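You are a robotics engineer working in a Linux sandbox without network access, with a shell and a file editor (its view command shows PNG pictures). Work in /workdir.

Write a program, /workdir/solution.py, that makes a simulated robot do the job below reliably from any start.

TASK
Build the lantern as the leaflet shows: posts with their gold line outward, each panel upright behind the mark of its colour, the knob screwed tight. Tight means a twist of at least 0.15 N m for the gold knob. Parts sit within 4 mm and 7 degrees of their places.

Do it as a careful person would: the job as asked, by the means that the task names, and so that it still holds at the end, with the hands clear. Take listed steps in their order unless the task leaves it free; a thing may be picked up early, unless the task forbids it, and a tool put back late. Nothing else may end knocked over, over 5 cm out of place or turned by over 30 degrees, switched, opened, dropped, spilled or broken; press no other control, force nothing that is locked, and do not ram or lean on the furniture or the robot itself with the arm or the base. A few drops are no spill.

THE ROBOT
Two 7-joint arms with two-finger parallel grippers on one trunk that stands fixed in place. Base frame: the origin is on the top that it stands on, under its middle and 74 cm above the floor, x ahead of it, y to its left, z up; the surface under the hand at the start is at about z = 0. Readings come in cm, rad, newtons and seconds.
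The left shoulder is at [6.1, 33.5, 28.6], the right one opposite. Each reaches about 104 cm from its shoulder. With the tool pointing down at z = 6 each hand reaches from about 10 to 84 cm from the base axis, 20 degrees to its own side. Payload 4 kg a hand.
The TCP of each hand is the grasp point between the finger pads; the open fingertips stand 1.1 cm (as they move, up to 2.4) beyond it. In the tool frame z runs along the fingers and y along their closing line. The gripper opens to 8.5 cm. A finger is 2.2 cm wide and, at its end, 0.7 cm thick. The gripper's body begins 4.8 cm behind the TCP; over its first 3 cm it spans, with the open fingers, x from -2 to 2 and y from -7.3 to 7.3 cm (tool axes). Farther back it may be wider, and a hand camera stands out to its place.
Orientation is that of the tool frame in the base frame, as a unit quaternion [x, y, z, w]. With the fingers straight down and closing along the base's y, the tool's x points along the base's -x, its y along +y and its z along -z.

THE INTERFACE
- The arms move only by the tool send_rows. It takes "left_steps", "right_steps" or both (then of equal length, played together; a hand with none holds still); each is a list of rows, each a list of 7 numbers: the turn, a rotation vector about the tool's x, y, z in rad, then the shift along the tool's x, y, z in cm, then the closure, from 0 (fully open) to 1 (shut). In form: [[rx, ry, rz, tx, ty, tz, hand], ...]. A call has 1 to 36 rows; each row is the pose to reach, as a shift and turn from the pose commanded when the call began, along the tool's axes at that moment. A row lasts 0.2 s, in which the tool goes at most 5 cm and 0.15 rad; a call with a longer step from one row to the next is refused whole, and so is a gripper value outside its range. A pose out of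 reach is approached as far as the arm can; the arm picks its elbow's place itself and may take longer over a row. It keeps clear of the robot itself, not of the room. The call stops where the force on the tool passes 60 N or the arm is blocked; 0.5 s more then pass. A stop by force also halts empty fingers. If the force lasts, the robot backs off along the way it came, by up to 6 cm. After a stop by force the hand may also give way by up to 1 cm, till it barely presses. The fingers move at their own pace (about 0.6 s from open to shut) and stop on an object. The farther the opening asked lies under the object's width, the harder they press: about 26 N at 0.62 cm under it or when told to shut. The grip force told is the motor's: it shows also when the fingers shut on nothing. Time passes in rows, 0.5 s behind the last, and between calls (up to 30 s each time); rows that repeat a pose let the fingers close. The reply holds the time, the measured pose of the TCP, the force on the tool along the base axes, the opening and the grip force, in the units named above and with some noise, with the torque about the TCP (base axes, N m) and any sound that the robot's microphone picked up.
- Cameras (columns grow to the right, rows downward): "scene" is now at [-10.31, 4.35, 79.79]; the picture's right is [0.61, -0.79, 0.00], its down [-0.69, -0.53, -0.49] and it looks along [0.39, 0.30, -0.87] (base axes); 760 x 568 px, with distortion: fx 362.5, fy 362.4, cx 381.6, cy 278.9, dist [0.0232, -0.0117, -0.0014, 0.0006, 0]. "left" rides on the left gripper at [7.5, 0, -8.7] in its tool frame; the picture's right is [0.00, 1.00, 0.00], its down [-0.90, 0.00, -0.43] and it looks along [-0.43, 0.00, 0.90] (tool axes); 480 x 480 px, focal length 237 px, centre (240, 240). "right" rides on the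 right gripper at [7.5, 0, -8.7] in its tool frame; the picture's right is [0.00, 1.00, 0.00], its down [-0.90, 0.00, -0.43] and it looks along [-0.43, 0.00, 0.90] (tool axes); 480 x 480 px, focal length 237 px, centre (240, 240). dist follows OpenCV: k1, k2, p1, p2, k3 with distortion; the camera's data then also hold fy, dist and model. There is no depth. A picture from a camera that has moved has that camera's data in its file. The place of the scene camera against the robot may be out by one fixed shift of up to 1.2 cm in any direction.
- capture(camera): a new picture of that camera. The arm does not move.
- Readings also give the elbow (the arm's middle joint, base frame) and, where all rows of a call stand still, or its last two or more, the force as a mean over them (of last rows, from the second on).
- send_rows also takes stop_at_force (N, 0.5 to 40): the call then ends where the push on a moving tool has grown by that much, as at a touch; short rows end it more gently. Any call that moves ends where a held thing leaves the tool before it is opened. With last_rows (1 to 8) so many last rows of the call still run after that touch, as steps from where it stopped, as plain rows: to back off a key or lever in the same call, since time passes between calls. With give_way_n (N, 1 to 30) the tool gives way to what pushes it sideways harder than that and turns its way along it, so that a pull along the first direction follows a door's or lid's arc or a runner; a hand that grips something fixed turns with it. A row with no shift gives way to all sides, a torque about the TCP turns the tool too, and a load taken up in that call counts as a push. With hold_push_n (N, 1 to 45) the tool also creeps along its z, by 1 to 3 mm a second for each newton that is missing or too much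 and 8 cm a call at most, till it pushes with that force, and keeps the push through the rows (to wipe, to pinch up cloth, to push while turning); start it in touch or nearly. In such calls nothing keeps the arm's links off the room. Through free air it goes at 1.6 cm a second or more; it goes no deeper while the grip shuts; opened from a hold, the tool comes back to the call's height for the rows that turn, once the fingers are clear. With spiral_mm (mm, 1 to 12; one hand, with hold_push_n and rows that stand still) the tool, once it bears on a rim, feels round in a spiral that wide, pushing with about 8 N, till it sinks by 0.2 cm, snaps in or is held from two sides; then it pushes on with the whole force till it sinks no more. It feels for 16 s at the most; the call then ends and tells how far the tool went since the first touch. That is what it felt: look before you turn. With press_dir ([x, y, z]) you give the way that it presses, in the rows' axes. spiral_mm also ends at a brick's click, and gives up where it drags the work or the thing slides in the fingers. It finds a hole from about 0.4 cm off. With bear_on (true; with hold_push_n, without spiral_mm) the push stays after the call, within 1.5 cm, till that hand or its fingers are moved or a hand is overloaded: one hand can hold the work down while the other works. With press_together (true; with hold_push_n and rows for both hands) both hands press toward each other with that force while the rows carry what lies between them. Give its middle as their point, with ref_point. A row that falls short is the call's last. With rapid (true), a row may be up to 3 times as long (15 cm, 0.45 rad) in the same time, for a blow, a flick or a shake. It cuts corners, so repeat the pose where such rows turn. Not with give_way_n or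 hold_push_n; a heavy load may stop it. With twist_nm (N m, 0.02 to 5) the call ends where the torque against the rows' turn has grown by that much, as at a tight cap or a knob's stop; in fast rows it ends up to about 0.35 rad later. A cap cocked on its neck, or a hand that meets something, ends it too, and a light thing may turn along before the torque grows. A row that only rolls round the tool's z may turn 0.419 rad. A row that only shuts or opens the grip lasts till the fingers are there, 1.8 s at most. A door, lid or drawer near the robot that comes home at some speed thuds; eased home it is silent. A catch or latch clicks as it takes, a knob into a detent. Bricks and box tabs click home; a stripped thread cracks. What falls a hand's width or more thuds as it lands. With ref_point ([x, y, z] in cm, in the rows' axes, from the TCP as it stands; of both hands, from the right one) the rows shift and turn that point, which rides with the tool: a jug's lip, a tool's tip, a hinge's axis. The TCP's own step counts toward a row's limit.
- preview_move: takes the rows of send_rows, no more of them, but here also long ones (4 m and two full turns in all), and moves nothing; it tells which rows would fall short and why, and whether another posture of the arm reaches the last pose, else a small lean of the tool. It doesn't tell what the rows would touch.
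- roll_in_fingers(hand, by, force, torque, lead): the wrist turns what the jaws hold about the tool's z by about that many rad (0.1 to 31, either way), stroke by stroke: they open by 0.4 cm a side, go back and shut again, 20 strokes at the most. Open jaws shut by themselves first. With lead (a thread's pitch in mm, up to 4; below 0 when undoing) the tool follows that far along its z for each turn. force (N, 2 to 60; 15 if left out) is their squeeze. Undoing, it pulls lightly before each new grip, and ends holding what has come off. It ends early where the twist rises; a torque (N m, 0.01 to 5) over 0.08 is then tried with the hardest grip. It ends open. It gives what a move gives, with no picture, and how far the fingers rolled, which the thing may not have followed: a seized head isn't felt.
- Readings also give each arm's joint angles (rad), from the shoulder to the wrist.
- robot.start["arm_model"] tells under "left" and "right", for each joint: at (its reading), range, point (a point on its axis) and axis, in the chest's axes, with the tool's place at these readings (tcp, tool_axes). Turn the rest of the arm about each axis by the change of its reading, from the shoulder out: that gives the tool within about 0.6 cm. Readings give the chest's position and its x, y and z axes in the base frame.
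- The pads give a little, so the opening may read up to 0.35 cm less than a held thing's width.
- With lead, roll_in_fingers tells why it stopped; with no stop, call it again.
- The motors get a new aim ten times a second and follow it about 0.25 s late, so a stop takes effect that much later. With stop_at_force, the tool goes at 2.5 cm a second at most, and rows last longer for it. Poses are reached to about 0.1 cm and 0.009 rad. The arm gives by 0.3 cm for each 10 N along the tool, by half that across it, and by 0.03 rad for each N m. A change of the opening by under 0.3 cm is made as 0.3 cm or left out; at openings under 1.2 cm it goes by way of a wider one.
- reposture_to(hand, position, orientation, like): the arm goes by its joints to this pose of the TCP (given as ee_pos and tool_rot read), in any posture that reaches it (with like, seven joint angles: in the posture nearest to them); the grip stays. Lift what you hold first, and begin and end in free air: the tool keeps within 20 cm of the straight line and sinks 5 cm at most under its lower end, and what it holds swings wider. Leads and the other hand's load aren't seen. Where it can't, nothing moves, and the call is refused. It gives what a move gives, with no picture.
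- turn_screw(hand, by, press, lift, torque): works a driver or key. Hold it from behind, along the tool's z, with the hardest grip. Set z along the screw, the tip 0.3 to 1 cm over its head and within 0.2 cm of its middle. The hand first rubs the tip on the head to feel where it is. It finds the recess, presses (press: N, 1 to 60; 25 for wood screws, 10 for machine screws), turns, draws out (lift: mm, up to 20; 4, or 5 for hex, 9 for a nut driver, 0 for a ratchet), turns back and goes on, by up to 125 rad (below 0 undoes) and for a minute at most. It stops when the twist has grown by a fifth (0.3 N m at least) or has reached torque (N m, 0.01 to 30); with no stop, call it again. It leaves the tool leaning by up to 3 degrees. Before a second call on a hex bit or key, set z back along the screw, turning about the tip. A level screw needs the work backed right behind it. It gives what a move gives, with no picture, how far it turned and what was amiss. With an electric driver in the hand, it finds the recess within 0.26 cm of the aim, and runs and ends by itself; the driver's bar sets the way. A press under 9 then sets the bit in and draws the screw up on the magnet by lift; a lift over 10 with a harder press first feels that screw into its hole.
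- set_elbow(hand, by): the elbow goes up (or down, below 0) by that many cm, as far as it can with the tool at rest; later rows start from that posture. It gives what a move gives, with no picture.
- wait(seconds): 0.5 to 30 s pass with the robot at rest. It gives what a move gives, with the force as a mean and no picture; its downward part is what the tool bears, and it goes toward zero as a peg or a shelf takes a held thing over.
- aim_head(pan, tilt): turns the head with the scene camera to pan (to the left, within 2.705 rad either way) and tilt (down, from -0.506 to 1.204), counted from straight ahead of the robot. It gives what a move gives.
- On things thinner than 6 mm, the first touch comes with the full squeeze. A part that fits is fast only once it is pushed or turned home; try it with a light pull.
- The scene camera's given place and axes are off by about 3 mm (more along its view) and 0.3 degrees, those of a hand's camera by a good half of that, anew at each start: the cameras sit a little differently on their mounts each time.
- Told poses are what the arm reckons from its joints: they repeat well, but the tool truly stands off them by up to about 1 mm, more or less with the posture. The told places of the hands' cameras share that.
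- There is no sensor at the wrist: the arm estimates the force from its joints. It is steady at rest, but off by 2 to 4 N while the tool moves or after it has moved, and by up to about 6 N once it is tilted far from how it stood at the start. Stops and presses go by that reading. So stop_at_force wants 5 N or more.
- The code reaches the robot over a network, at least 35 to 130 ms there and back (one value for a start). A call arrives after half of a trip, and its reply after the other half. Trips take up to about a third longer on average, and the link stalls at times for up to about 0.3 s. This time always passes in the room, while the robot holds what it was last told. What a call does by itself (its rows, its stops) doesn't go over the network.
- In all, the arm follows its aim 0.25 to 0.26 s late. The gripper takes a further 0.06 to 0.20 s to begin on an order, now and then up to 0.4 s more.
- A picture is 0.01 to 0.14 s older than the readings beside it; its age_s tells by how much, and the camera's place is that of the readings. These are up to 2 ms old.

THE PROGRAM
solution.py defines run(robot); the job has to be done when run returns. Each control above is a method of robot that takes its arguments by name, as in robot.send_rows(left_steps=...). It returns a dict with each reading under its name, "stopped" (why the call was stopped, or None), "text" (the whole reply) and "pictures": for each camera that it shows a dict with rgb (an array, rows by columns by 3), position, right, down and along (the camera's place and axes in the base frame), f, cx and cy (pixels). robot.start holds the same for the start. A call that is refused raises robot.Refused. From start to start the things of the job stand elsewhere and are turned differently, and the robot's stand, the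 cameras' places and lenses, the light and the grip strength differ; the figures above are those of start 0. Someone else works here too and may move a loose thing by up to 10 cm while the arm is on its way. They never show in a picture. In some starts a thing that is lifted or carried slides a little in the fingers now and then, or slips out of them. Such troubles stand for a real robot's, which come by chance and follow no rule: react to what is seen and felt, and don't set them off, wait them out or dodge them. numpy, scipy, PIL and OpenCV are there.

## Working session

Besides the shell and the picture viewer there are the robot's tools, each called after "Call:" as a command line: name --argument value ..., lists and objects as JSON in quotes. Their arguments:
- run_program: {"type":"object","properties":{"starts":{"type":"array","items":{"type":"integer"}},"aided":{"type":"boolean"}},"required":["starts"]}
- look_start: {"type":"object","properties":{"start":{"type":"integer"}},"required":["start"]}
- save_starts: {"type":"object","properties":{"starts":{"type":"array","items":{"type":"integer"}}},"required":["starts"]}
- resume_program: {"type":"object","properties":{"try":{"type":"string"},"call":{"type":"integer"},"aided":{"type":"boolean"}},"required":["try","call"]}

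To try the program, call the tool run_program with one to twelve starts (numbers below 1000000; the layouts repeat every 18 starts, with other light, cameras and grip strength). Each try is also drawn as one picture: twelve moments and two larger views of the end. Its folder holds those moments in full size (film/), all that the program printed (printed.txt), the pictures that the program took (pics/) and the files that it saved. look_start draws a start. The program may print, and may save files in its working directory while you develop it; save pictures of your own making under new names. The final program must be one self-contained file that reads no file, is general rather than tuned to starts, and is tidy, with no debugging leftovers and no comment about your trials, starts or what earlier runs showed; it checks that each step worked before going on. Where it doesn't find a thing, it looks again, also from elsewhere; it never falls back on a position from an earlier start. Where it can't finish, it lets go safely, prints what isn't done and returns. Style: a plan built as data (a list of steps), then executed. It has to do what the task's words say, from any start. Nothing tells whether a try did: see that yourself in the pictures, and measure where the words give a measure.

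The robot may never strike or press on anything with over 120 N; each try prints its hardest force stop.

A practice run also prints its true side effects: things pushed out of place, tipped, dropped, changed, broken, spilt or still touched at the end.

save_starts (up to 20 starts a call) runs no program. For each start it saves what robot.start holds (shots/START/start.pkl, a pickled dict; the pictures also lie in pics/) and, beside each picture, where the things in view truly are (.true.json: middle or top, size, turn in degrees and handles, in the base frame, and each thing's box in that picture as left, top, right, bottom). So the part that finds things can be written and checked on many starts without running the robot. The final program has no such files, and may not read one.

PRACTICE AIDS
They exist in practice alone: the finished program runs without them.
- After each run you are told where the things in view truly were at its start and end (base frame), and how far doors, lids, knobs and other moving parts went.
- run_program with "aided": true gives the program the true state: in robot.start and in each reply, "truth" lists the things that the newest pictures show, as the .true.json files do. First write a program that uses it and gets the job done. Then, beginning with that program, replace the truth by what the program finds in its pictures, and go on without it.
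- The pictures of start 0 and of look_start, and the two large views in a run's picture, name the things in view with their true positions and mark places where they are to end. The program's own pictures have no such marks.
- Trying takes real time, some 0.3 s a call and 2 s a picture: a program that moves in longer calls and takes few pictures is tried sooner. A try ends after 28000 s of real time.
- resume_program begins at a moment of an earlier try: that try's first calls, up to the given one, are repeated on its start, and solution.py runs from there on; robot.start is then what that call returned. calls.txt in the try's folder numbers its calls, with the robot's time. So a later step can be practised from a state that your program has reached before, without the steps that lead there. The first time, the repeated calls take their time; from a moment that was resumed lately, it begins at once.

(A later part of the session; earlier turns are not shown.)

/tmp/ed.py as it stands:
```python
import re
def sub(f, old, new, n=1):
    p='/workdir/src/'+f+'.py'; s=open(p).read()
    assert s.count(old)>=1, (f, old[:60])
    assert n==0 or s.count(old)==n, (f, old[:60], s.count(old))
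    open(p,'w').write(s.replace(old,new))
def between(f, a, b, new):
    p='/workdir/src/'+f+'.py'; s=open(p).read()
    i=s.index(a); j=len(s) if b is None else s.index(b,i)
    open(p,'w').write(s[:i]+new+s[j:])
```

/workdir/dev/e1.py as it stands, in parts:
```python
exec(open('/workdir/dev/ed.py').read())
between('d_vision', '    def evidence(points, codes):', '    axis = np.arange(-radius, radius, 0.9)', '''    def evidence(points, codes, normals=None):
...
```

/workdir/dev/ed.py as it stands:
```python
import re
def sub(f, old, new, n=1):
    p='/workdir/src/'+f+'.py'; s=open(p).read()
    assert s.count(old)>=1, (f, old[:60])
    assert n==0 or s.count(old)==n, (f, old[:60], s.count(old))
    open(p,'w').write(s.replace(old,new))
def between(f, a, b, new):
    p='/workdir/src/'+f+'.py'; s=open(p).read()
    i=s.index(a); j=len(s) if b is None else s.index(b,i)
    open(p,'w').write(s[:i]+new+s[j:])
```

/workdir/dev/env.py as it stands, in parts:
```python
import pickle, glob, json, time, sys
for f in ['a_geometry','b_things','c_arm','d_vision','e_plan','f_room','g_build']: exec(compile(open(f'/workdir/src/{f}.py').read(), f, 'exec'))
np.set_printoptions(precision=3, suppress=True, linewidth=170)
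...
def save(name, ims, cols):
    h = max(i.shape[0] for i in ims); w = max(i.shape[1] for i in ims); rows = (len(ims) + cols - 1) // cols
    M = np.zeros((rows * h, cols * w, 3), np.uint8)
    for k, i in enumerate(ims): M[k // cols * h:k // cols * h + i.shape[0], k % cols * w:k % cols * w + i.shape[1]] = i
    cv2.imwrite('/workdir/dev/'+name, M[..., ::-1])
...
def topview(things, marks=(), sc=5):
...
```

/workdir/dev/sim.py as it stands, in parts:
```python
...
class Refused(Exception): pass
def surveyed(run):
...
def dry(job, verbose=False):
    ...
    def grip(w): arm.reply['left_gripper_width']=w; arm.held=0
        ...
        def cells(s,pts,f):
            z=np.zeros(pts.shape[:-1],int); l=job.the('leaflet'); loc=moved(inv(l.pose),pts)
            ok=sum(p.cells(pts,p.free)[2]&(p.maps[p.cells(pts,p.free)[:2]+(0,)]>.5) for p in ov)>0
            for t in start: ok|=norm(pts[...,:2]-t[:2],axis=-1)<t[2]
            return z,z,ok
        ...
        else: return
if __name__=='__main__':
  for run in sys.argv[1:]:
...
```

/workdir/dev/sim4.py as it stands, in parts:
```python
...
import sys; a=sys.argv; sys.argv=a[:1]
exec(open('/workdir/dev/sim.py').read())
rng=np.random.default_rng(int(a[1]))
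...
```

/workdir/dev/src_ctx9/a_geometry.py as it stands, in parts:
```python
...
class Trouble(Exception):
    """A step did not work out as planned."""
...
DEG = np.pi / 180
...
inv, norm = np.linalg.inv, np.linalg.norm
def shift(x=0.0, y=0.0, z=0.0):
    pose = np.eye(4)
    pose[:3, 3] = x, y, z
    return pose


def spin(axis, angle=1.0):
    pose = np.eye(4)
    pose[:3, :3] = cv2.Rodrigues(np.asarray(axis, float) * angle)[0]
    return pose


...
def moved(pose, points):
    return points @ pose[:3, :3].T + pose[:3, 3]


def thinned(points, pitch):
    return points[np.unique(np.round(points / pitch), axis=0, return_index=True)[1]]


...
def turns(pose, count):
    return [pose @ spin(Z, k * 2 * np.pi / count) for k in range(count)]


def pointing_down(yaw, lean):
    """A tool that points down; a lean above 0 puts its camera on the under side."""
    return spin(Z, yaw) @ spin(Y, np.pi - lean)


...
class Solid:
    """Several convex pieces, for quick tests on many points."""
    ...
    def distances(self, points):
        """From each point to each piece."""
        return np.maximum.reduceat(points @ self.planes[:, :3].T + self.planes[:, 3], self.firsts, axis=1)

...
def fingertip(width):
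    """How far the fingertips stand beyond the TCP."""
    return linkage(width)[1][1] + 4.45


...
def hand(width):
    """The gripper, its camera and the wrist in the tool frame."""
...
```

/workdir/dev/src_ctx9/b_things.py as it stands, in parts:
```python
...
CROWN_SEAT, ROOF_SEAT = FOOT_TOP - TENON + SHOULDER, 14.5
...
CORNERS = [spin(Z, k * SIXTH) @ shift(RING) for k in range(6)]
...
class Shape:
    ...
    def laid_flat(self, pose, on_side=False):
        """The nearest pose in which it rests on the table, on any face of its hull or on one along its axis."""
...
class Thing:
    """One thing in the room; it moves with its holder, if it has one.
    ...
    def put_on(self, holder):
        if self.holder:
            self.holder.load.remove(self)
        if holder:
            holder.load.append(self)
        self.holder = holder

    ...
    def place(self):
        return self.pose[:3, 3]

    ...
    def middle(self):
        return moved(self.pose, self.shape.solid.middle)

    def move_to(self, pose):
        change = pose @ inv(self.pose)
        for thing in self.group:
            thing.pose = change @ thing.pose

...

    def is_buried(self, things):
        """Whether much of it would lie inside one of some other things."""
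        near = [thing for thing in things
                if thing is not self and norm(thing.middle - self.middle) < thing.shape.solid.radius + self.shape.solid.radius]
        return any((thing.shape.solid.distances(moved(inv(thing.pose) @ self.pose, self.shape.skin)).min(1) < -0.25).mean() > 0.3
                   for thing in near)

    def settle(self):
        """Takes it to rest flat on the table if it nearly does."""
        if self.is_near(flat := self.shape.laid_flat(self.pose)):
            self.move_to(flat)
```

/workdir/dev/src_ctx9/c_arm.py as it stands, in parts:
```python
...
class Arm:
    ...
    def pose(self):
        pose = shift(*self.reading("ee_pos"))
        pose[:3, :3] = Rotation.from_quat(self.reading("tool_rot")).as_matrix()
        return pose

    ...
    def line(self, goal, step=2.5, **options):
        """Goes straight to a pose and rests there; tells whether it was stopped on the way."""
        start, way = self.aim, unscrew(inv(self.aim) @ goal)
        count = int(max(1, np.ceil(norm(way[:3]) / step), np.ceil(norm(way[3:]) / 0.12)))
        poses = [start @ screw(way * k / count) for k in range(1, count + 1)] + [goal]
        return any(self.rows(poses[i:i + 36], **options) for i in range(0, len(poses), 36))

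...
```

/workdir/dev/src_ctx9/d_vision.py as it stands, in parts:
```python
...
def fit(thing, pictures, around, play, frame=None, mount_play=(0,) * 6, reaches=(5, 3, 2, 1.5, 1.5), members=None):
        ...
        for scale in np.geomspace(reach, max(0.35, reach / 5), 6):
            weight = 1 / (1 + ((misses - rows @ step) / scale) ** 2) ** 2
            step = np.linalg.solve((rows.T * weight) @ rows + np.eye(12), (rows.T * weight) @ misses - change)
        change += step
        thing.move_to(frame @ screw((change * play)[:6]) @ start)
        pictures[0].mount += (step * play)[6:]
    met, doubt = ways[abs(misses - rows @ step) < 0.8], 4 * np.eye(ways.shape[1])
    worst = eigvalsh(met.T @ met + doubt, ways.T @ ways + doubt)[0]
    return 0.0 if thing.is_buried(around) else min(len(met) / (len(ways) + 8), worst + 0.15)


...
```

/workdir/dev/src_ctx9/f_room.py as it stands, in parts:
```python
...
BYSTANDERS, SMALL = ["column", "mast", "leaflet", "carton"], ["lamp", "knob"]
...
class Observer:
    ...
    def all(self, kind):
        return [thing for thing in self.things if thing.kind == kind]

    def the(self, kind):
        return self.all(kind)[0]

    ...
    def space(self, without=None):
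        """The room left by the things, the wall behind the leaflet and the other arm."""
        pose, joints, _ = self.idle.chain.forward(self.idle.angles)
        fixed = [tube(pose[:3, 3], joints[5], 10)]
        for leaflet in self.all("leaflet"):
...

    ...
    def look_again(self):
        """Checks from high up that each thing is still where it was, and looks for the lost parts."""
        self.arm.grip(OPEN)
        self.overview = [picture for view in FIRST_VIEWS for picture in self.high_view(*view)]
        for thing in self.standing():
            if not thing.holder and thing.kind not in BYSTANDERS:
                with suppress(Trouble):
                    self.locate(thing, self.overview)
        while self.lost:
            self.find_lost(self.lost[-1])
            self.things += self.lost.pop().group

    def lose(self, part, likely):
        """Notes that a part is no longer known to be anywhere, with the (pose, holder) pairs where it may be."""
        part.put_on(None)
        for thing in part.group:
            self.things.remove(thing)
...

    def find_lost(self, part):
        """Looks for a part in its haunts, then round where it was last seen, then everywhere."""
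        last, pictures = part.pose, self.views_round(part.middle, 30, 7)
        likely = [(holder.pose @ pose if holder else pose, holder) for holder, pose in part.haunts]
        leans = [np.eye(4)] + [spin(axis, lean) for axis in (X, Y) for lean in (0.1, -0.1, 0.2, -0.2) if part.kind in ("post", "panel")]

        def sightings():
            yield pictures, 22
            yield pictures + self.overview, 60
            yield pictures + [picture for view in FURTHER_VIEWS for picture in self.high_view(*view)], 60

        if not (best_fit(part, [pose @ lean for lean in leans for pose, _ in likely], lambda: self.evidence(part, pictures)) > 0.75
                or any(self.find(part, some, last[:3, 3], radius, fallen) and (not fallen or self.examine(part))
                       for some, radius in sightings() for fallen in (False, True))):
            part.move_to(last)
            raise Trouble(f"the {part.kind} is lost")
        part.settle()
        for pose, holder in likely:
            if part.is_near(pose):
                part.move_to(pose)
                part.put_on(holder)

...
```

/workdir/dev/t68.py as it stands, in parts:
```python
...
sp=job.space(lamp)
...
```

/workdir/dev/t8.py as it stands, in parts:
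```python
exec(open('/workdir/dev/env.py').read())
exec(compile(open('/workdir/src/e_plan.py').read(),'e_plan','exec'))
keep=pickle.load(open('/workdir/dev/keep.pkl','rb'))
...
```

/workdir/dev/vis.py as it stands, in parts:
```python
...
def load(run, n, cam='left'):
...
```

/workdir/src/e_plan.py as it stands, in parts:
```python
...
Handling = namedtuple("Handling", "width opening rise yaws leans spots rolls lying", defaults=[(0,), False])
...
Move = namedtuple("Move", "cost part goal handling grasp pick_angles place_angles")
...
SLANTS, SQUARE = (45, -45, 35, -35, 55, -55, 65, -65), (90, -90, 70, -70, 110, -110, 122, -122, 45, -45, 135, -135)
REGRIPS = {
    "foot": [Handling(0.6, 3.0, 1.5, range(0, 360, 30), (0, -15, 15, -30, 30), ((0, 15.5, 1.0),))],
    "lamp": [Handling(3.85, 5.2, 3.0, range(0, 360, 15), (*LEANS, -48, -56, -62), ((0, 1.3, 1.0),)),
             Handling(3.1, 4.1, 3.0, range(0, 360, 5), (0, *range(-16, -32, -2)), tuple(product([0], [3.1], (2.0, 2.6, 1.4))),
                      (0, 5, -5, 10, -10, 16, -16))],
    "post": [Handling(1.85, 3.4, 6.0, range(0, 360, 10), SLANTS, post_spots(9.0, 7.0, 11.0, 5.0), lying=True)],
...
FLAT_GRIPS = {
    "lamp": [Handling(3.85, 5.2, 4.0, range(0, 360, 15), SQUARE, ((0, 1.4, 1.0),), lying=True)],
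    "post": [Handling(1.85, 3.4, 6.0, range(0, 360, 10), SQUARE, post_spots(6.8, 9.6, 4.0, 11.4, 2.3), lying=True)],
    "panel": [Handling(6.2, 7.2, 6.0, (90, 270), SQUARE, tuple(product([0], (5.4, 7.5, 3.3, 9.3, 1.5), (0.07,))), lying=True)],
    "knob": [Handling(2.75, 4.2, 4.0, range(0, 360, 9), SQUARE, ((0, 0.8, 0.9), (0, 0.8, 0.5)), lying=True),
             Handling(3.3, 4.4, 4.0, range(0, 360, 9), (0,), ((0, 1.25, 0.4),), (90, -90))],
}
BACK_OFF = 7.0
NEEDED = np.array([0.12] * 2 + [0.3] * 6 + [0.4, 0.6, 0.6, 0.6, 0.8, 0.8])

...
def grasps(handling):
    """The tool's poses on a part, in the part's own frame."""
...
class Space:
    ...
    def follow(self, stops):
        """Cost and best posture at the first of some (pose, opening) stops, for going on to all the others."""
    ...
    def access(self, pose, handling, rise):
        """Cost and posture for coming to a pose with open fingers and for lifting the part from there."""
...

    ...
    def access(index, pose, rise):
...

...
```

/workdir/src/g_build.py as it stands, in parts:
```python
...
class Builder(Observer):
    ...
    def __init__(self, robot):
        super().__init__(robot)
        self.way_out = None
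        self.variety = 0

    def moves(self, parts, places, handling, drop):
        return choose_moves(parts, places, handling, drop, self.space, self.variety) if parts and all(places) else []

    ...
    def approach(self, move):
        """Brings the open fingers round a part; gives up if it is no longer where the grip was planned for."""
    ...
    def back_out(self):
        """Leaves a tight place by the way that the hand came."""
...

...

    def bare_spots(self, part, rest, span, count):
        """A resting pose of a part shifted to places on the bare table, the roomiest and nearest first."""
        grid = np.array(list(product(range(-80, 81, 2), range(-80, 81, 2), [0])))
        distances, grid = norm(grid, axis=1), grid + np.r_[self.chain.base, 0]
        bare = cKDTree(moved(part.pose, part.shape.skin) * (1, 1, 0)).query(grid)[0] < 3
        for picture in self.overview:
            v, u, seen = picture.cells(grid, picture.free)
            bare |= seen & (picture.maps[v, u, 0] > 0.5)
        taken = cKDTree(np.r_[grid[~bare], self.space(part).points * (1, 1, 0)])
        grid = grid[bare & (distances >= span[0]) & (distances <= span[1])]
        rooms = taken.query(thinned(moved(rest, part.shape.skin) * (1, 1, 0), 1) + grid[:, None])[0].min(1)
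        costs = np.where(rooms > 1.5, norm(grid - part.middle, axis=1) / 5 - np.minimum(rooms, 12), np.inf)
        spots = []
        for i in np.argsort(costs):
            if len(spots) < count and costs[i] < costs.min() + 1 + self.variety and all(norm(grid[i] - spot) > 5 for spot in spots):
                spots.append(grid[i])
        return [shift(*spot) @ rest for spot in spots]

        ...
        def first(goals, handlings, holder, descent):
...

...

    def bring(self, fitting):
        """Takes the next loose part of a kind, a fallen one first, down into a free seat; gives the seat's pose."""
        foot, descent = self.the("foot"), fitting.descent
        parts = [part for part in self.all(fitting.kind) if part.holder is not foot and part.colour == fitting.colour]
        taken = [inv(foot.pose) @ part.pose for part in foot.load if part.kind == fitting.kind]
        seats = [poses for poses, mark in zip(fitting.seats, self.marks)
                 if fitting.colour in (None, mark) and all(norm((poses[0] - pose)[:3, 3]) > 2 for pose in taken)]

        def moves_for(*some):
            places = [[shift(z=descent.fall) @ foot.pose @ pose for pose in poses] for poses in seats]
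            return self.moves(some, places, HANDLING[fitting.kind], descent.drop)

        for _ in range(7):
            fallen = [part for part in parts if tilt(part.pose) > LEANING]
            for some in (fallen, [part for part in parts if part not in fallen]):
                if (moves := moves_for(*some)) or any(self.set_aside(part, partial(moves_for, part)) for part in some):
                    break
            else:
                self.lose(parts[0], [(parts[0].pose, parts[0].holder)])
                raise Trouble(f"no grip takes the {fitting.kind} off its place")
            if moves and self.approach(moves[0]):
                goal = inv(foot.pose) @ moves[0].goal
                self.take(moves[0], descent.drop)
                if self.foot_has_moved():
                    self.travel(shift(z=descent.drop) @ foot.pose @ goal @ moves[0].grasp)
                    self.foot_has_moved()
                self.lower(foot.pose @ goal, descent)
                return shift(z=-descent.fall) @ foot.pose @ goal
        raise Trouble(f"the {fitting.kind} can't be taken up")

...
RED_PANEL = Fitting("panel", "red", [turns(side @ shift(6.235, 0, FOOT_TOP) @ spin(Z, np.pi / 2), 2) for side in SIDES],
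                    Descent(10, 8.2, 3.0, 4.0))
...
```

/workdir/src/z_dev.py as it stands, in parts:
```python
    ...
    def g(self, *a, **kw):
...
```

```bash
cd /workdir; python - <<'E'
exec(open('/workdir/dev/ed.py').read())
sub('e_plan','''    "lamp": [Handling(3.85, 5.2, 4.0, range(0, 360, 15), SQUARE, ((0, 1.4, 1.0),), lying=True)],
''','''    "lamp": [Handling(3.85, 5.2, 4.0, range(0, 360, 15), SQUARE, ((0, 1.4, 1.0),), lying=True),
             Handling(4.8, 5.9, 4.0, range(0, 360, 9), (0,), ((0, 1.7, 0.7),), (90, -90))],
''')
E
python dev/t68.py | tail -2
cat > dev/sim5.py <<'E'
# a part has rolled/slid up against something: is there any grip?
import sys; a=sys.argv; sys.argv=a[:1]
exec(open('/workdir/dev/sim.py').read())
rng=np.random.default_rng(int(a[2])); RUNS=a[3:]
def stage(job,kind):
    foot=job.the('foot')
    if kind!='lamp': job.the('lamp').move_to(foot.pose@shift(z=2)); job.the('lamp').put_on(foot)
    n={'lamp':0,'post':rng.integers(6)}.get(kind,6)
    for p,c in list(zip(job.all('post'),CORNERS))[:n]: p.move_to(foot.pose@c@shift(z=.6)); p.put_on(foot)
    n={'lamp':0,'post':0,'panel':rng.integers(6)}.get(kind,6)
    for p,c in list(zip(job.all('panel'),RED_PANEL.seats))[:n]: p.move_to(foot.pose@c[0]); p.put_on(foot)
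    if kind=='knob':
        for k,z in (('crown',CROWN_SEAT),('roof',ROOF_SEAT)): job.the(k).move_to(foot.pose@shift(z=z)); job.the(k).put_on(foot)
    return job.all(kind)[-1]
def drop(job,part):
    foot=job.the('foot'); home=part.place.copy(); part.put_on(None); sp=job.space(part); tree=cKDTree(sp.points)
    gap=lambda: tree.query(moved(part.pose,part.shape.skin))[0].min()
    inside=lambda: any((t.shape.solid.distances(moved(inv(t.pose)@part.pose,part.shape.skin)).min()<0.02) for t in job.things if t is not part and norm(t.middle-part.middle)<t.shape.solid.radius+9)
    while True:
        c=home+(foot.place-home)*rng.random()
        part.move_to(shift(*(c[:2]+rng.normal(size=2)*7),5)@spin(Z,rng.random()*6.3)@spin(X,np.pi/2)@spin(Z,rng.random()*6.3*(part.kind!='panel')))
        part.move_to(part.shape.laid_flat(part.pose,True))
        if inside() or not all(job.overview[0].cells((moved(part.pose,part.shape.skin)*(1,1,0))[None],None)[2][0]): continue
        way=np.cross(part.pose[:3,2],Z)*rng.choice([-1,1])*.1
        for _ in range(150 if part.kind in SMALL else 30):
            part.move_to(shift(*way)@part.pose)
            if inside(): part.move_to(shift(*-way)@part.pose); return sp
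if __name__=='__main__':
  for kind in a[1].split(','):
    res=[]; bad=[]
    for run in RUNS:
      for rep in range(4):
        job=surveyed(run); out,st=dry(job); part=stage(job,kind); sp=drop(job,part)
        ok=next((i for i,h in enumerate(REGRIPS[kind]+FLAT_GRIPS[kind]) if any(sp.access(part.pose@g.pose,h,h.rise)[1] is not None for g in grasps(h))),None)
        res.append(ok)
        if ok is None: bad.append((run,[(t.kind,t.pose,job.things.index(t.holder) if t.holder else -1,t.colour) for t in job.things],job.things.index(part)))
    print(kind,len(bad),'of',len(res),res,flush=True); pickle.dump(bad,open(f'/workdir/dev/bad_{kind}.pkl','wb'))
E
R="031_start88 031_start89 031_start92 031_start94 031_start96 032_start97 032_start98 032_start100"; (timeout 550 python dev/sim5.py lamp,post 1 $R > dev/o1.txt 2>&1 & timeout 550 python dev/sim5.py knob,panel 1 $R > dev/o2.txt 2>&1; wait); cat dev/o1.txt dev/o2.txt
```

```text
    [(-0.56, (195, -45)), (-0.56, (15, 45)), (-0.84, (15, 110)), (-0.84, (195, -110)), (-1.18, (195, -135))]
32 5 [(0.2, (99, 0)), (0.5, (90, 0)), (0.8, (108, 0)), (0.8, (288, 0)), (3.9, (81, 0))]
lamp 3 of 32 [3, None, 2, 2, 3, 2, 3, 2, 2, 2, 3, 2, 3, 3, 2, 2, 3, 2, 2, None, 2, None, 3, 2, 2, 3, 3, 2, 3, 3, 2, 2]
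post 3 of 32 [0, 0, 1, 0, 0, 1, 0, 1, 1, None, 0, None, 0, 1, 0, 0, 0, 1, 1, 0, 0, 0, 0, None, 0, 0, 0, 1, 0, 1, 0, 1]
knob 16 of 32 [None, None, None, None, None, None, None, 2, None, None, 2, None, 2, 2, 1, 2, None, None, 2, 2, 2, 2, 2, None, 2, 1, None, 1, None, None, 2, 2]
panel 5 of 32 [1, 2, 2, 2, 1, 2, 1, 1, 1, 1, 2, 2, 1, 2, 2, 1, None, 2, 2, 2, 1, None, 2, None, None, 1, None, 2, 2, 2, 2, 1]
```

```bash
cd /workdir; python - <<'E'
exec(open('/workdir/dev/ed.py').read())
between('b_things','    def is_buried(','    def settle(','''    def gaps(self, things, pose):
        """How far each point on it would be from some other things in another pose, up to 1 cm; below 0 inside one."""
        skin, solid = moved(pose, self.shape.skin), self.shape.solid
        near = [thing for thing in things
                if thing is not self and norm(thing.middle - moved(pose, solid.middle)) < thing.shape.solid.radius + solid.radius]
        return np.min([np.ones(len(skin))] + [t.shape.solid.distances(moved(inv(t.pose), skin)).min(1) for t in near], axis=0)

''')
sub('d_vision','''    return 0.0 if thing.is_buried(around) else min(''','''    buried = (thing.gaps(around, thing.pose) < -0.25).mean() > 0.3
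    return 0.0 if buried else min(''')
sub('e_plan','''BACK_OFF = 7.0
''','''# For pushing with shut fingers, yaws count from the way of the push, and a spot's height is a share of the part's.
PUSHING = Handling(0, 0, 0, (0, 90, 180, 270, 30, 60, 120, 150, 210, 240, 300, 330), (0, 20, -20, 35, -35, 50, -50),
                   tuple(product((0, 0.6, -0.6), (0, 0.55), [0])))
BACK_OFF = 7.0
''')
s=open('/workdir/src/e_plan.py').read()
s+='''

def pushes(part, way, space_with, space_without):
    """Moves in which the shut fingers come down behind a part and push it along a way."""
    skin, pads, ahead = moved(part.pose, part.shape.skin), Solid(hand(0).pieces[:2]), way / norm(way)
    backs = np.arange(0, part.shape.solid.radius + 4, 0.2)
    for (side, share, _), yaw, lean in product(PUSHING.spots, PUSHING.yaws, PUSHING.leans):
        tip = shift(*part.middle[:2]) @ spin(Z, np.arctan2(way[1], way[0]))
        tip = tip @ shift(0, side, max(0.15, share * skin[:, 2].max()) + 1.1 * abs(np.sin(lean * DEG)))
        pose = tip @ pointing_down(yaw * DEG, lean * DEG) @ shift(z=-fingertip(0))
        swept = moved(inv(pose), (skin + backs[:, None, None] * ahead).reshape(-1, 3))
        gaps = pads.distances(swept).reshape(len(backs), -1).min(1)
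        if gaps.min() < 0:
            start = shift(*-ahead * (backs[gaps < 0.35].max() + 0.2)) @ pose
            cost, angles = space_with.follow([(start @ shift(z=-back), 0) for back in (0, 2.5, BACK_OFF)])
            along = [shift(*step) @ start for step in np.linspace(0, way, int(norm(way)))]
            if angles is not None and space_without.follow([(stop, 0) for stop in along + [along[-1] @ shift(z=-BACK_OFF)]])[1] is not None:
                yield Move(cost, part, shift(*way) @ part.pose, PUSHING, inv(part.pose) @ start, angles, None)
'''
open('/workdir/src/e_plan.py','w').write(s)
between('g_build','    def bare_spots(','        costs = np.where(','''    def rooms(self, part, rest, places):
        """How much bare table there would be round a part with a resting pose shifted to each of some places."""
        bare = cKDTree(moved(part.pose, part.shape.skin) * (1, 1, 0)).query(self.grid)[0] < 3
        for picture in self.overview:
            v, u, seen = picture.cells(self.grid, picture.free)
            bare |= seen & (picture.maps[v, u, 0] > 0.5)
        taken = cKDTree(np.r_[self.grid[~bare], self.space(part).points * (1, 1, 0)])
        return taken.query(thinned(moved(rest, part.shape.skin) * (1, 1, 0), 1) + places[:, None])[0].min(1)

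    def bare_spots(self, part, rest, span, count):
        """A resting pose of a part shifted to places on the bare table, the roomiest and nearest first."""
        distances = norm(self.grid[:, :2] - self.chain.base, axis=1)
        grid = self.grid[(distances >= span[0]) & (distances <= span[1])]
        rooms = self.rooms(part, rest, grid)
''')
sub('g_build','''        self.variety = 0

    def moves''','''        self.variety = 0
        self.grid = np.array(list(product(range(-90, 91, 2), range(-90, 91, 2), [0]))) + np.r_[self.chain.base, 0]

    def moves''')
sub('g_build','''    def bring(self, fitting):''','''    def plan_push(self, part):
        """A move that pushes a part on the table to where it has more room, or None."""
        ways = np.array([side[:3, 0] * length for side in turns(np.eye(4), 24) for length in (3, 5, 8, 11, 14)])
        rooms, spaces = self.rooms(part, part.pose, ways), (self.space(), self.space(part))

        def gap(way):
            return part.gaps(self.things, shift(*way[:2], 0.4) @ part.pose).min()

        ways = [ways[i] for i in np.argsort(norm(ways, axis=1) / 3 - np.minimum(rooms, 5)) if rooms[i] > 1.5]
        free = (way for way in ways if min(map(gap, np.linspace(0, way, 15))) > min(gap(np.zeros(3)), 0.3) - 0.3)
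        return next((move for way in free for move in pushes(part, way, *spaces)), None)

    def push_out(self, part):
        """Pushes a part that is too near something to be gripped; tells whether there is a way to."""
        if part.holder or not (move := self.plan_push(part)):
            return False
        self.arm.grip(0)
        if self.approach(move):
            self.arm.line(move.goal @ move.grasp, step=0.2, stop_at_force=10)
            part.move_to(self.arm.pose @ inv(move.grasp))
            self.way_out = (self.arm.aim @ shift(z=-BACK_OFF))[:3, 3]
            self.back_out()
            self.lose(part, [])
            self.find_lost()
        return True

    def bring(self, fitting):''')
sub('g_build','''            else:
                self.lose(parts[0], [(parts[0].pose, parts[0].holder)])
''','''            else:
                if any(map(self.push_out, parts)):
                    continue
                self.lose(parts[0], [(parts[0].pose, parts[0].holder)])
''')
sub('f_room','''            self.find_lost(self.lost[-1])
            self.things += self.lost.pop().group
''','''            self.find_lost()
''')
sub('f_room','''    def find_lost(self, part):
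        """Looks for a part in its haunts, then round where it was last seen, then everywhere."""
''','''    def find_lost(self):
        """Looks for the part lost last: in its haunts, then round where it was last seen, then everywhere."""
        part = self.lost[-1]
''')
sub('f_room','''            raise Trouble(f"the {part.kind} is lost")
        part.settle()
''','''            raise Trouble(f"the {part.kind} is lost")
        self.things += self.lost.pop().group
        part.settle()
''')
E
cat > dev/sim6.py <<'E'
import sys; a=sys.argv; sys.argv=a[:1]
exec(open('/workdir/dev/sim.py').read())
for kind in a[1].split(','):
    ims=[]
    for run,T,i in pickle.load(open(f'/workdir/dev/bad_{kind}.pkl','rb')):
        job=surveyed(run); out,st=dry(job); job.things=[Thing(k,P) for k,P,h,c in T]
        for t,(k,P,h,c) in zip(job.things,T):
            t.colour=c
            if h>=0: t.put_on(job.things[h])
        part=job.things[i]; t0=time.time(); m=job.plan_push(part); dt=time.time()-t0; ok=None; s='NONE'
        was=part.middle; im=topview(job.things,sc=10); c=(np.array([105-was[1],105-was[0]])*10).astype(int)
        if m:
            tool=part.pose@m.grasp; part.move_to(m.goal); sp=job.space(part)
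            ok=next((i for i,h in enumerate(REGRIPS[kind]+FLAT_GRIPS[kind]) if any(sp.access(part.pose@g.pose,h,h.rise)[1] is not None for g in grasps(h))),None)
            s='by %.0f lean %.0f z %.1f grip %s'%(norm(part.middle-was),np.degrees(np.arccos(-tool[2,2])),moved(tool,hand(0).corners)[:,2].min(),ok)
            cv2.arrowedLine(im,tuple(c),tuple((np.array([105-part.middle[1],105-part.middle[0]])*10).astype(int)),(0,160,0),2)
        print(kind,run[-3:],'%.0fs'%dt,s,flush=True); ims.append(np.pad(im,((120,120),(120,120),(0,0)))[c[1]:c[1]+240,c[0]:c[0]+240])
    save(f'p_{kind}.png',ims,8)
E
(timeout 560 python dev/sim6.py lamp,post,panel > dev/o1.txt 2>&1 & timeout 560 python dev/sim6.py knob > dev/o2.txt 2>&1; wait); cat dev/o1.txt dev/o2.txt
```

```text
lamp t88 1s by 5 lean 0 z 2.2 grip 2
lamp t96 1s by 5 lean 35 z 2.2 grip 2
lamp t97 1s by 3 lean 35 z 2.2 grip 0
post t92 175s NONE
post t92 4s NONE
post t97 124s NONE
panel t96 5s by 11 lean 35 z 0.1 grip 1
panel t97 0s NONE
panel t97 0s NONE
panel t98 0s NONE
panel t98 5s NONE
knob t88 21s by 8 lean 50 z 1.5 grip 0
knob t88 33s by 8 lean 50 z 1.5 grip 1
knob t88 1s by 8 lean 35 z 0.1 grip 1
knob t88 79s by 5 lean 50 z 1.4 grip 1
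knob t89 8s by 8 lean 0 z 1.5 grip 1
knob t89 7s by 5 lean 50 z 1.4 grip 1
knob t89 33s by 8 lean 50 z 1.5 grip 1
knob t92 7s by 5 lean 50 z 1.4 grip 0
knob t92 19s by 5 lean 35 z 1.5 grip 1
knob t92 5s by 5 lean 50 z 1.4 grip 1
knob t96 99s by 5 lean 50 z 1.4 grip 1
knob t96 23s by 8 lean 0 z 0.2 grip 1
knob t97 51s NONE
knob t98 3s by 5 lean 50 z 1.5 grip 0
knob 100 9s by 5 lean 50 z 1.4 grip 1
knob 100 7s by 8 lean 50 z 1.4 grip 0
```

```bash
cd /workdir; python -c "
import cv2,numpy as np
a=[cv2.imread(f'dev/p_{k}.png') for k in ('post','panel')]; cv2.imwrite('dev/o.png',np.hstack([a[0][:,:720],a[1][:,:1200]]))"
```

```text
(no output)
```

View /workdir/dev/o.png

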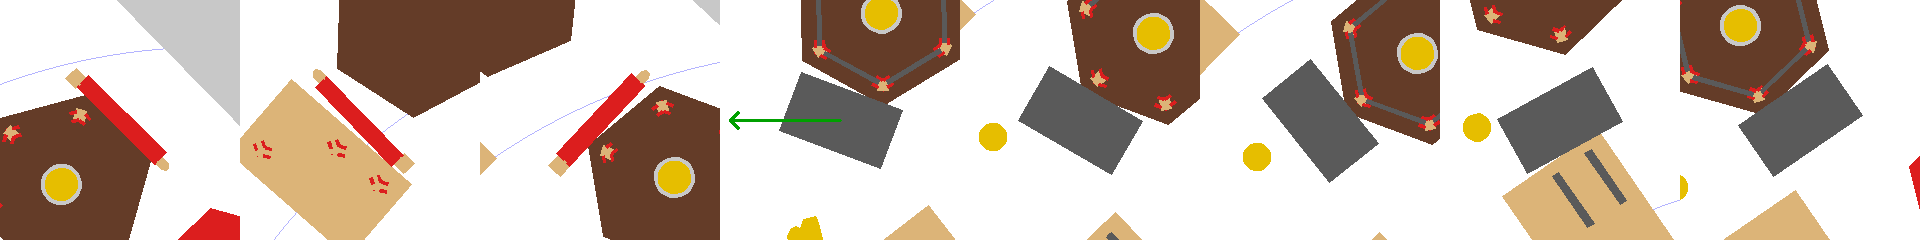

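```bash
cd /workdir; python - <<'E'
exec(open('/workdir/dev/ed.py').read())
sub('g_build','''        """How much bare table there would be round a part with a resting pose shifted to each of some places."""''',
'''        """How much bare table there would be round each point of a part, its resting pose shifted to each of some places."""''')
sub('g_build','''+ places[:, None])[0].min(1)
''','''+ places[:, None])[0]
''')
sub('g_build','rooms = self.rooms(part, rest, grid)\n','rooms = self.rooms(part, rest, grid).min(1)\n')
between('g_build','    def plan_push(','    def push_out(','''    def plan_push(self, part):
        """A move that pushes a part over the table to where it can be gripped, or None."""
        ways = np.array([side[:3, 0] * length for side in turns(np.eye(4), 24) for length in (3, 5, 8, 11)])
        rooms, space = self.rooms(part, part.pose, ways), self.space(part)

        def helps(way):
            gaps = [part.gaps(self.things, shift(*step[:2], 0.4) @ part.pose).min() for step in np.linspace(0, way, 15)]
            return min(gaps) > min(gaps[0], 0.3) - 0.3 and any(
                space.access(shift(*way) @ part.pose @ grasp.pose, handling, handling.rise)[1] is not None
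                for handling in REGRIPS[part.kind] + FLAT_GRIPS.get(part.kind, []) for grasp in grasps(handling))

        order = np.argsort(norm(ways, axis=1) / 3 - np.minimum(rooms.min(1), 5) - np.minimum(rooms, 5).mean(1))
        good = (ways[i] for i in order if np.median(rooms[i]) > 1.5 and helps(ways[i]))
        return next((move for way in good for move in pushes(part, way, self.space(), space)), None)

''')
E
(timeout 570 python dev/sim6.py lamp,panel,post > dev/o1.txt 2>&1 & timeout 570 python dev/sim6.py knob > dev/o2.txt 2>&1; wait); cat dev/o1.txt dev/o2.txt
```

```text
lamp t88 22s by 5 lean 0 z 2.2 grip 2
lamp t96 6s by 5 lean 35 z 2.2 grip 2
lamp t97 2s by 5 lean 35 z 2.2 grip 0
panel t96 6s by 11 lean 35 z 0.1 grip 1
panel t97 5s by 5 lean 20 z 0.1 grip 2
panel t97 4s by 3 lean 20 z 0.1 grip 1
panel t98 3s by 3 lean 35 z 0.1 grip 1
panel t98 22s by 3 lean 35 z 0.1 grip 1
post t92 202s by 11 lean 50 z 0.1 grip 0
post t92 11s by 5 lean 50 z 1.0 grip 1
post t97 241s by 5 lean 50 z 1.0 grip 1
knob t88 4s by 8 lean 50 z 1.5 grip 0
knob t88 30s by 8 lean 50 z 1.5 grip 1
knob t88 3s by 8 lean 35 z 0.1 grip 1
knob t88 120s by 5 lean 50 z 1.4 grip 1
knob t89 8s by 8 lean 0 z 1.5 grip 1
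knob t89 12s by 5 lean 50 z 1.4 grip 1
knob t89 40s by 8 lean 50 z 1.5 grip 1
knob t92 2s by 8 lean 50 z 1.4 grip 0
knob t92 21s by 5 lean 35 z 1.5 grip 1
knob t92 6s by 5 lean 50 z 1.4 grip 1
knob t96 90s by 11 lean 50 z 1.5 grip 1
knob t96 22s by 8 lean 0 z 0.2 grip 1
knob t97 116s NONE
knob t98 2s by 8 lean 50 z 1.5 grip 0
knob 100 24s by 5 lean 50 z 1.4 grip 1
knob 100 14s by 8 lean 50 z 1.4 grip 1
```

```bash
cd /workdir; cat dev/patch_knob.py | head -30; cat dev/patch_drop.py; grep -nE "^(SCREW_KNOB|ASSEMBLE.*crown)" runs/031_start92/log.txt runs/031_start89/log.txt runs/032_start102/log.txt
```

```text
DEV_WRAP = ['survey', 'read_foot', 'read_posts', 'read_panels', 'set_aside', 'assemble', 'lower', 'check_seated']
_run0 = run
def run(robot):
    _run0(robot)
    job = _J[0]
    move, seat = job.fetch(KNOB); _verbose[0] = True
    seat = job.the('foot').pose @ seat @ inv(job.load.pose)
    job.arm.go(shift(z=0.7) @ seat)
    log('SEAT', seat[:3, 3])
    job.arm.line(shift(z=-1.5) @ seat, step=0.1, stop_at_force=7)
    job.picture()
    for i in range(3):
        job.arm.call('roll_in_fingers', None, hand='left', by=6.28, force=15, lead=1.0)
        p = job.picture(); log([t for t in p.truth if 'knob' in t['name']])

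DEV_WRAP = ['survey', 'read_foot', 'read_posts', 'set_aside!', 'assemble', 'lower', 'check_seated', 'recover', 'find_lost', 'examine', 'put_back', 'give_up']
PLAN = [s for s in PLAN if 'panel' not in s.name][:12] + PLAN[-1:]
_F = dict(mode=None, done=set(), rng=None)
_take, _rows, _swing, _grip = Builder.take, Arm.rows, Arm.swing, Arm.grip
def take(self, move, drop):
    if _F['rng'] is None:
        _F['rng'] = np.random.default_rng(int(abs(self.mount).sum() * 1e6)); _F['odd'] = _F['rng'].integers(2)
    k = sum(p.kind == 'post' for p in self.the('foot').load)
    if move.part.kind == 'post' and k % 2 == _F['odd'] and k not in _F['done']:
        _F['done'].add(k); _F['mode'] = 'lift' if _F['rng'].random() < 0.35 else 'transit'
    _F['job'] = self
    try: _take(self, move, drop)
    finally: _F['mode'] = None
Builder.take = take
def _drop(arm, way):
    log('  INJECT', _F['mode'], _f(arm.pose[:3, 3])); _F['mode'] = None
    arm.closure = 1 - 3.0 / OPEN; arm.held = 0
    _rows(arm, [shift(*way * k) @ arm.aim for k in range(1, 5)])
    raise Slipped('injected')
def swing(self, angles, pose=None, halvings=2):
    rng = _F['rng']
    if _F['mode'] == 'transit' and self.held and (pose is not None or rng.random() < 0.5):
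        at = self.angles; mid = at + (angles - at) * rng.uniform(0.1, 0.85)
        _swing(self, mid); way = (self.chain.forward(mid + 0.05 * (angles - at))[0] - self.chain.forward(mid)[0])[:3, 3]
        _drop(self, way / norm(way) * 0.7)
    if halvings < 2: log("  HALVED", halvings, _f(self.angles), _f(angles))
    _swing(self, angles, pose, halvings)
def rows(self, poses, **o):
    rng = _F['rng']
    if _F['mode'] == 'lift' and self.held and len(poses) > 6:
        _rows(self, poses[:rng.integers(1, len(poses) - 1)]); _drop(self, np.r_[rng.normal(size=2) * 0.1, 0.4])
    return _rows(self, poses, **o)
def grip(self, width):
    _grip(self, width)
    if width == 0 and abs(self.aim[2, 2]) < 0.999 and self.aim[2, 3] < 9 and _F['done']:
        p = _F['job'].picture(); log('  GRIPPED', p.index, self.width, [(t['centre'], t['yaw'], t['tilt']) for t in p.truth if t['tilt'] > 3 and t['name'].endswith('post')])
Arm.swing, Arm.rows, Arm.grip = swing, rows, grip
runs/031_start92/log.txt:397:ASSEMBLE #492 crown
runs/031_start92/log.txt:435:SCREW_KNOB #562 knob
runs/031_start89/log.txt:407:ASSEMBLE #510 crown
runs/031_start89/log.txt:454:SCREW_KNOB #575 knob
runs/032_start102/log.txt:415:ASSEMBLE #506 crown
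runs/032_start102/log.txt:472:SCREW_KNOB #575 knob
```

```bash
cd /workdir; ls; ls dev src; wc -l src/*; cat dev/build.sh; cat dev/patch_plain.py; cat dev/patch.py
```

```text
dev
pics
runs
shots
solution.py
src
start0
dev:
a.png
b.png
bad_knob.pkl
bad_lamp.pkl
bad_panel.pkl
bad_post.pkl
base.py
build.sh
cal0.pkl
cal12.pkl
crop.py
e1.py
ed.py
env.py
exp_survey.py
fallen.pkl
keep.pkl
kin.py
knobsets.pkl
lamp133.pkl
lg.sh
loads.pkl
lows.py
m1.png
m2.png
mont.py
o.png
o073.png
o090.png
o1.txt
o2.txt
o355.png
p_knob.png
p_lamp.png
p_panel.png
p_post.png
patch.py
patch_drop.py
patch_knob.py
patch_plain.py
posts.pkl
seated.pkl
shares.py
sim.py
sim2.py
sim3.py
sim4.py
sim5.py
sim6.py
src_ctx4
src_ctx5
src_ctx6
src_ctx7
src_ctx8
src_ctx9
stops.py
sum.sh
t1.py
t10.py
t11.py
t12.py
t13.py
t14.py
t15.py
t16.py
t17.py
t18.py
t19.py
t2.py
t20.py
t21.py
t22.py
t23.py
t24.py
t25.py
t26.py
t27.py
t28.py
t29.py
t3.py
t30.py
t31.py
t32.py
t33.py
t34.py
t35.py
t36.py
t37.py
t38.py
t39.py
t4.py
t40.py
t41.py
t42.py
t43.py
t44.py
t45.py
t46.py
t47.py
t48.py
t49.py
t5.py
t50.py
t51.py
t52.py
t53.py
t54.py
t55.py
t56.py
t57.py
t58.py
t59.py
t6.py
t60.py
t61.py
t62.py
t63.py
t64.py
t65.py
t66.py
t67.py
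t68.py
t7.py
t8.py
t9.py
vis.py

src:
a_geometry.py
b_things.py
c_arm.py
d_vision.py
e_plan.py
f_room.py
g_build.py
z_dev.py
   204 src/a_geometry.py
   158 src/b_things.py
   158 src/c_arm.py
   323 src/d_vision.py
   240 src/e_plan.py
   336 src/f_room.py
   491 src/g_build.py
   100 src/z_dev.py
  2010 total
#!/bin/bash
cd /workdir/src
{ for f in a_geometry b_things c_arm d_vision e_plan f_room g_build; do cat $f.py; [ $f != g_build ] && printf '\n\n'; done
if [ "$1" != clean ]; then cat ../dev/patch.py z_dev.py; fi; } > /workdir/solution.py
python -m py_compile /workdir/solution.py; rm -rf /workdir/__pycache__

DEV_WRAP = ['survey', 'read_foot', 'read_posts', 'read_panels', 'set_aside', 'assemble', 'lower', 'check_seated', 'screw_knob', 'turn_home!', 'recover', 'find_lost', 'examine', 'put_back', 'give_up']

DEV_WRAP = ['survey', 'read_foot', 'read_posts', 'read_panels', 'set_aside', 'assemble', 'lower', 'check_seated', 'screw_knob', 'turn_home!', 'recover', 'find_lost', 'examine', 'put_back', 'give_up']
PLAN = PLAN[:4] + PLAN[5:6]
```

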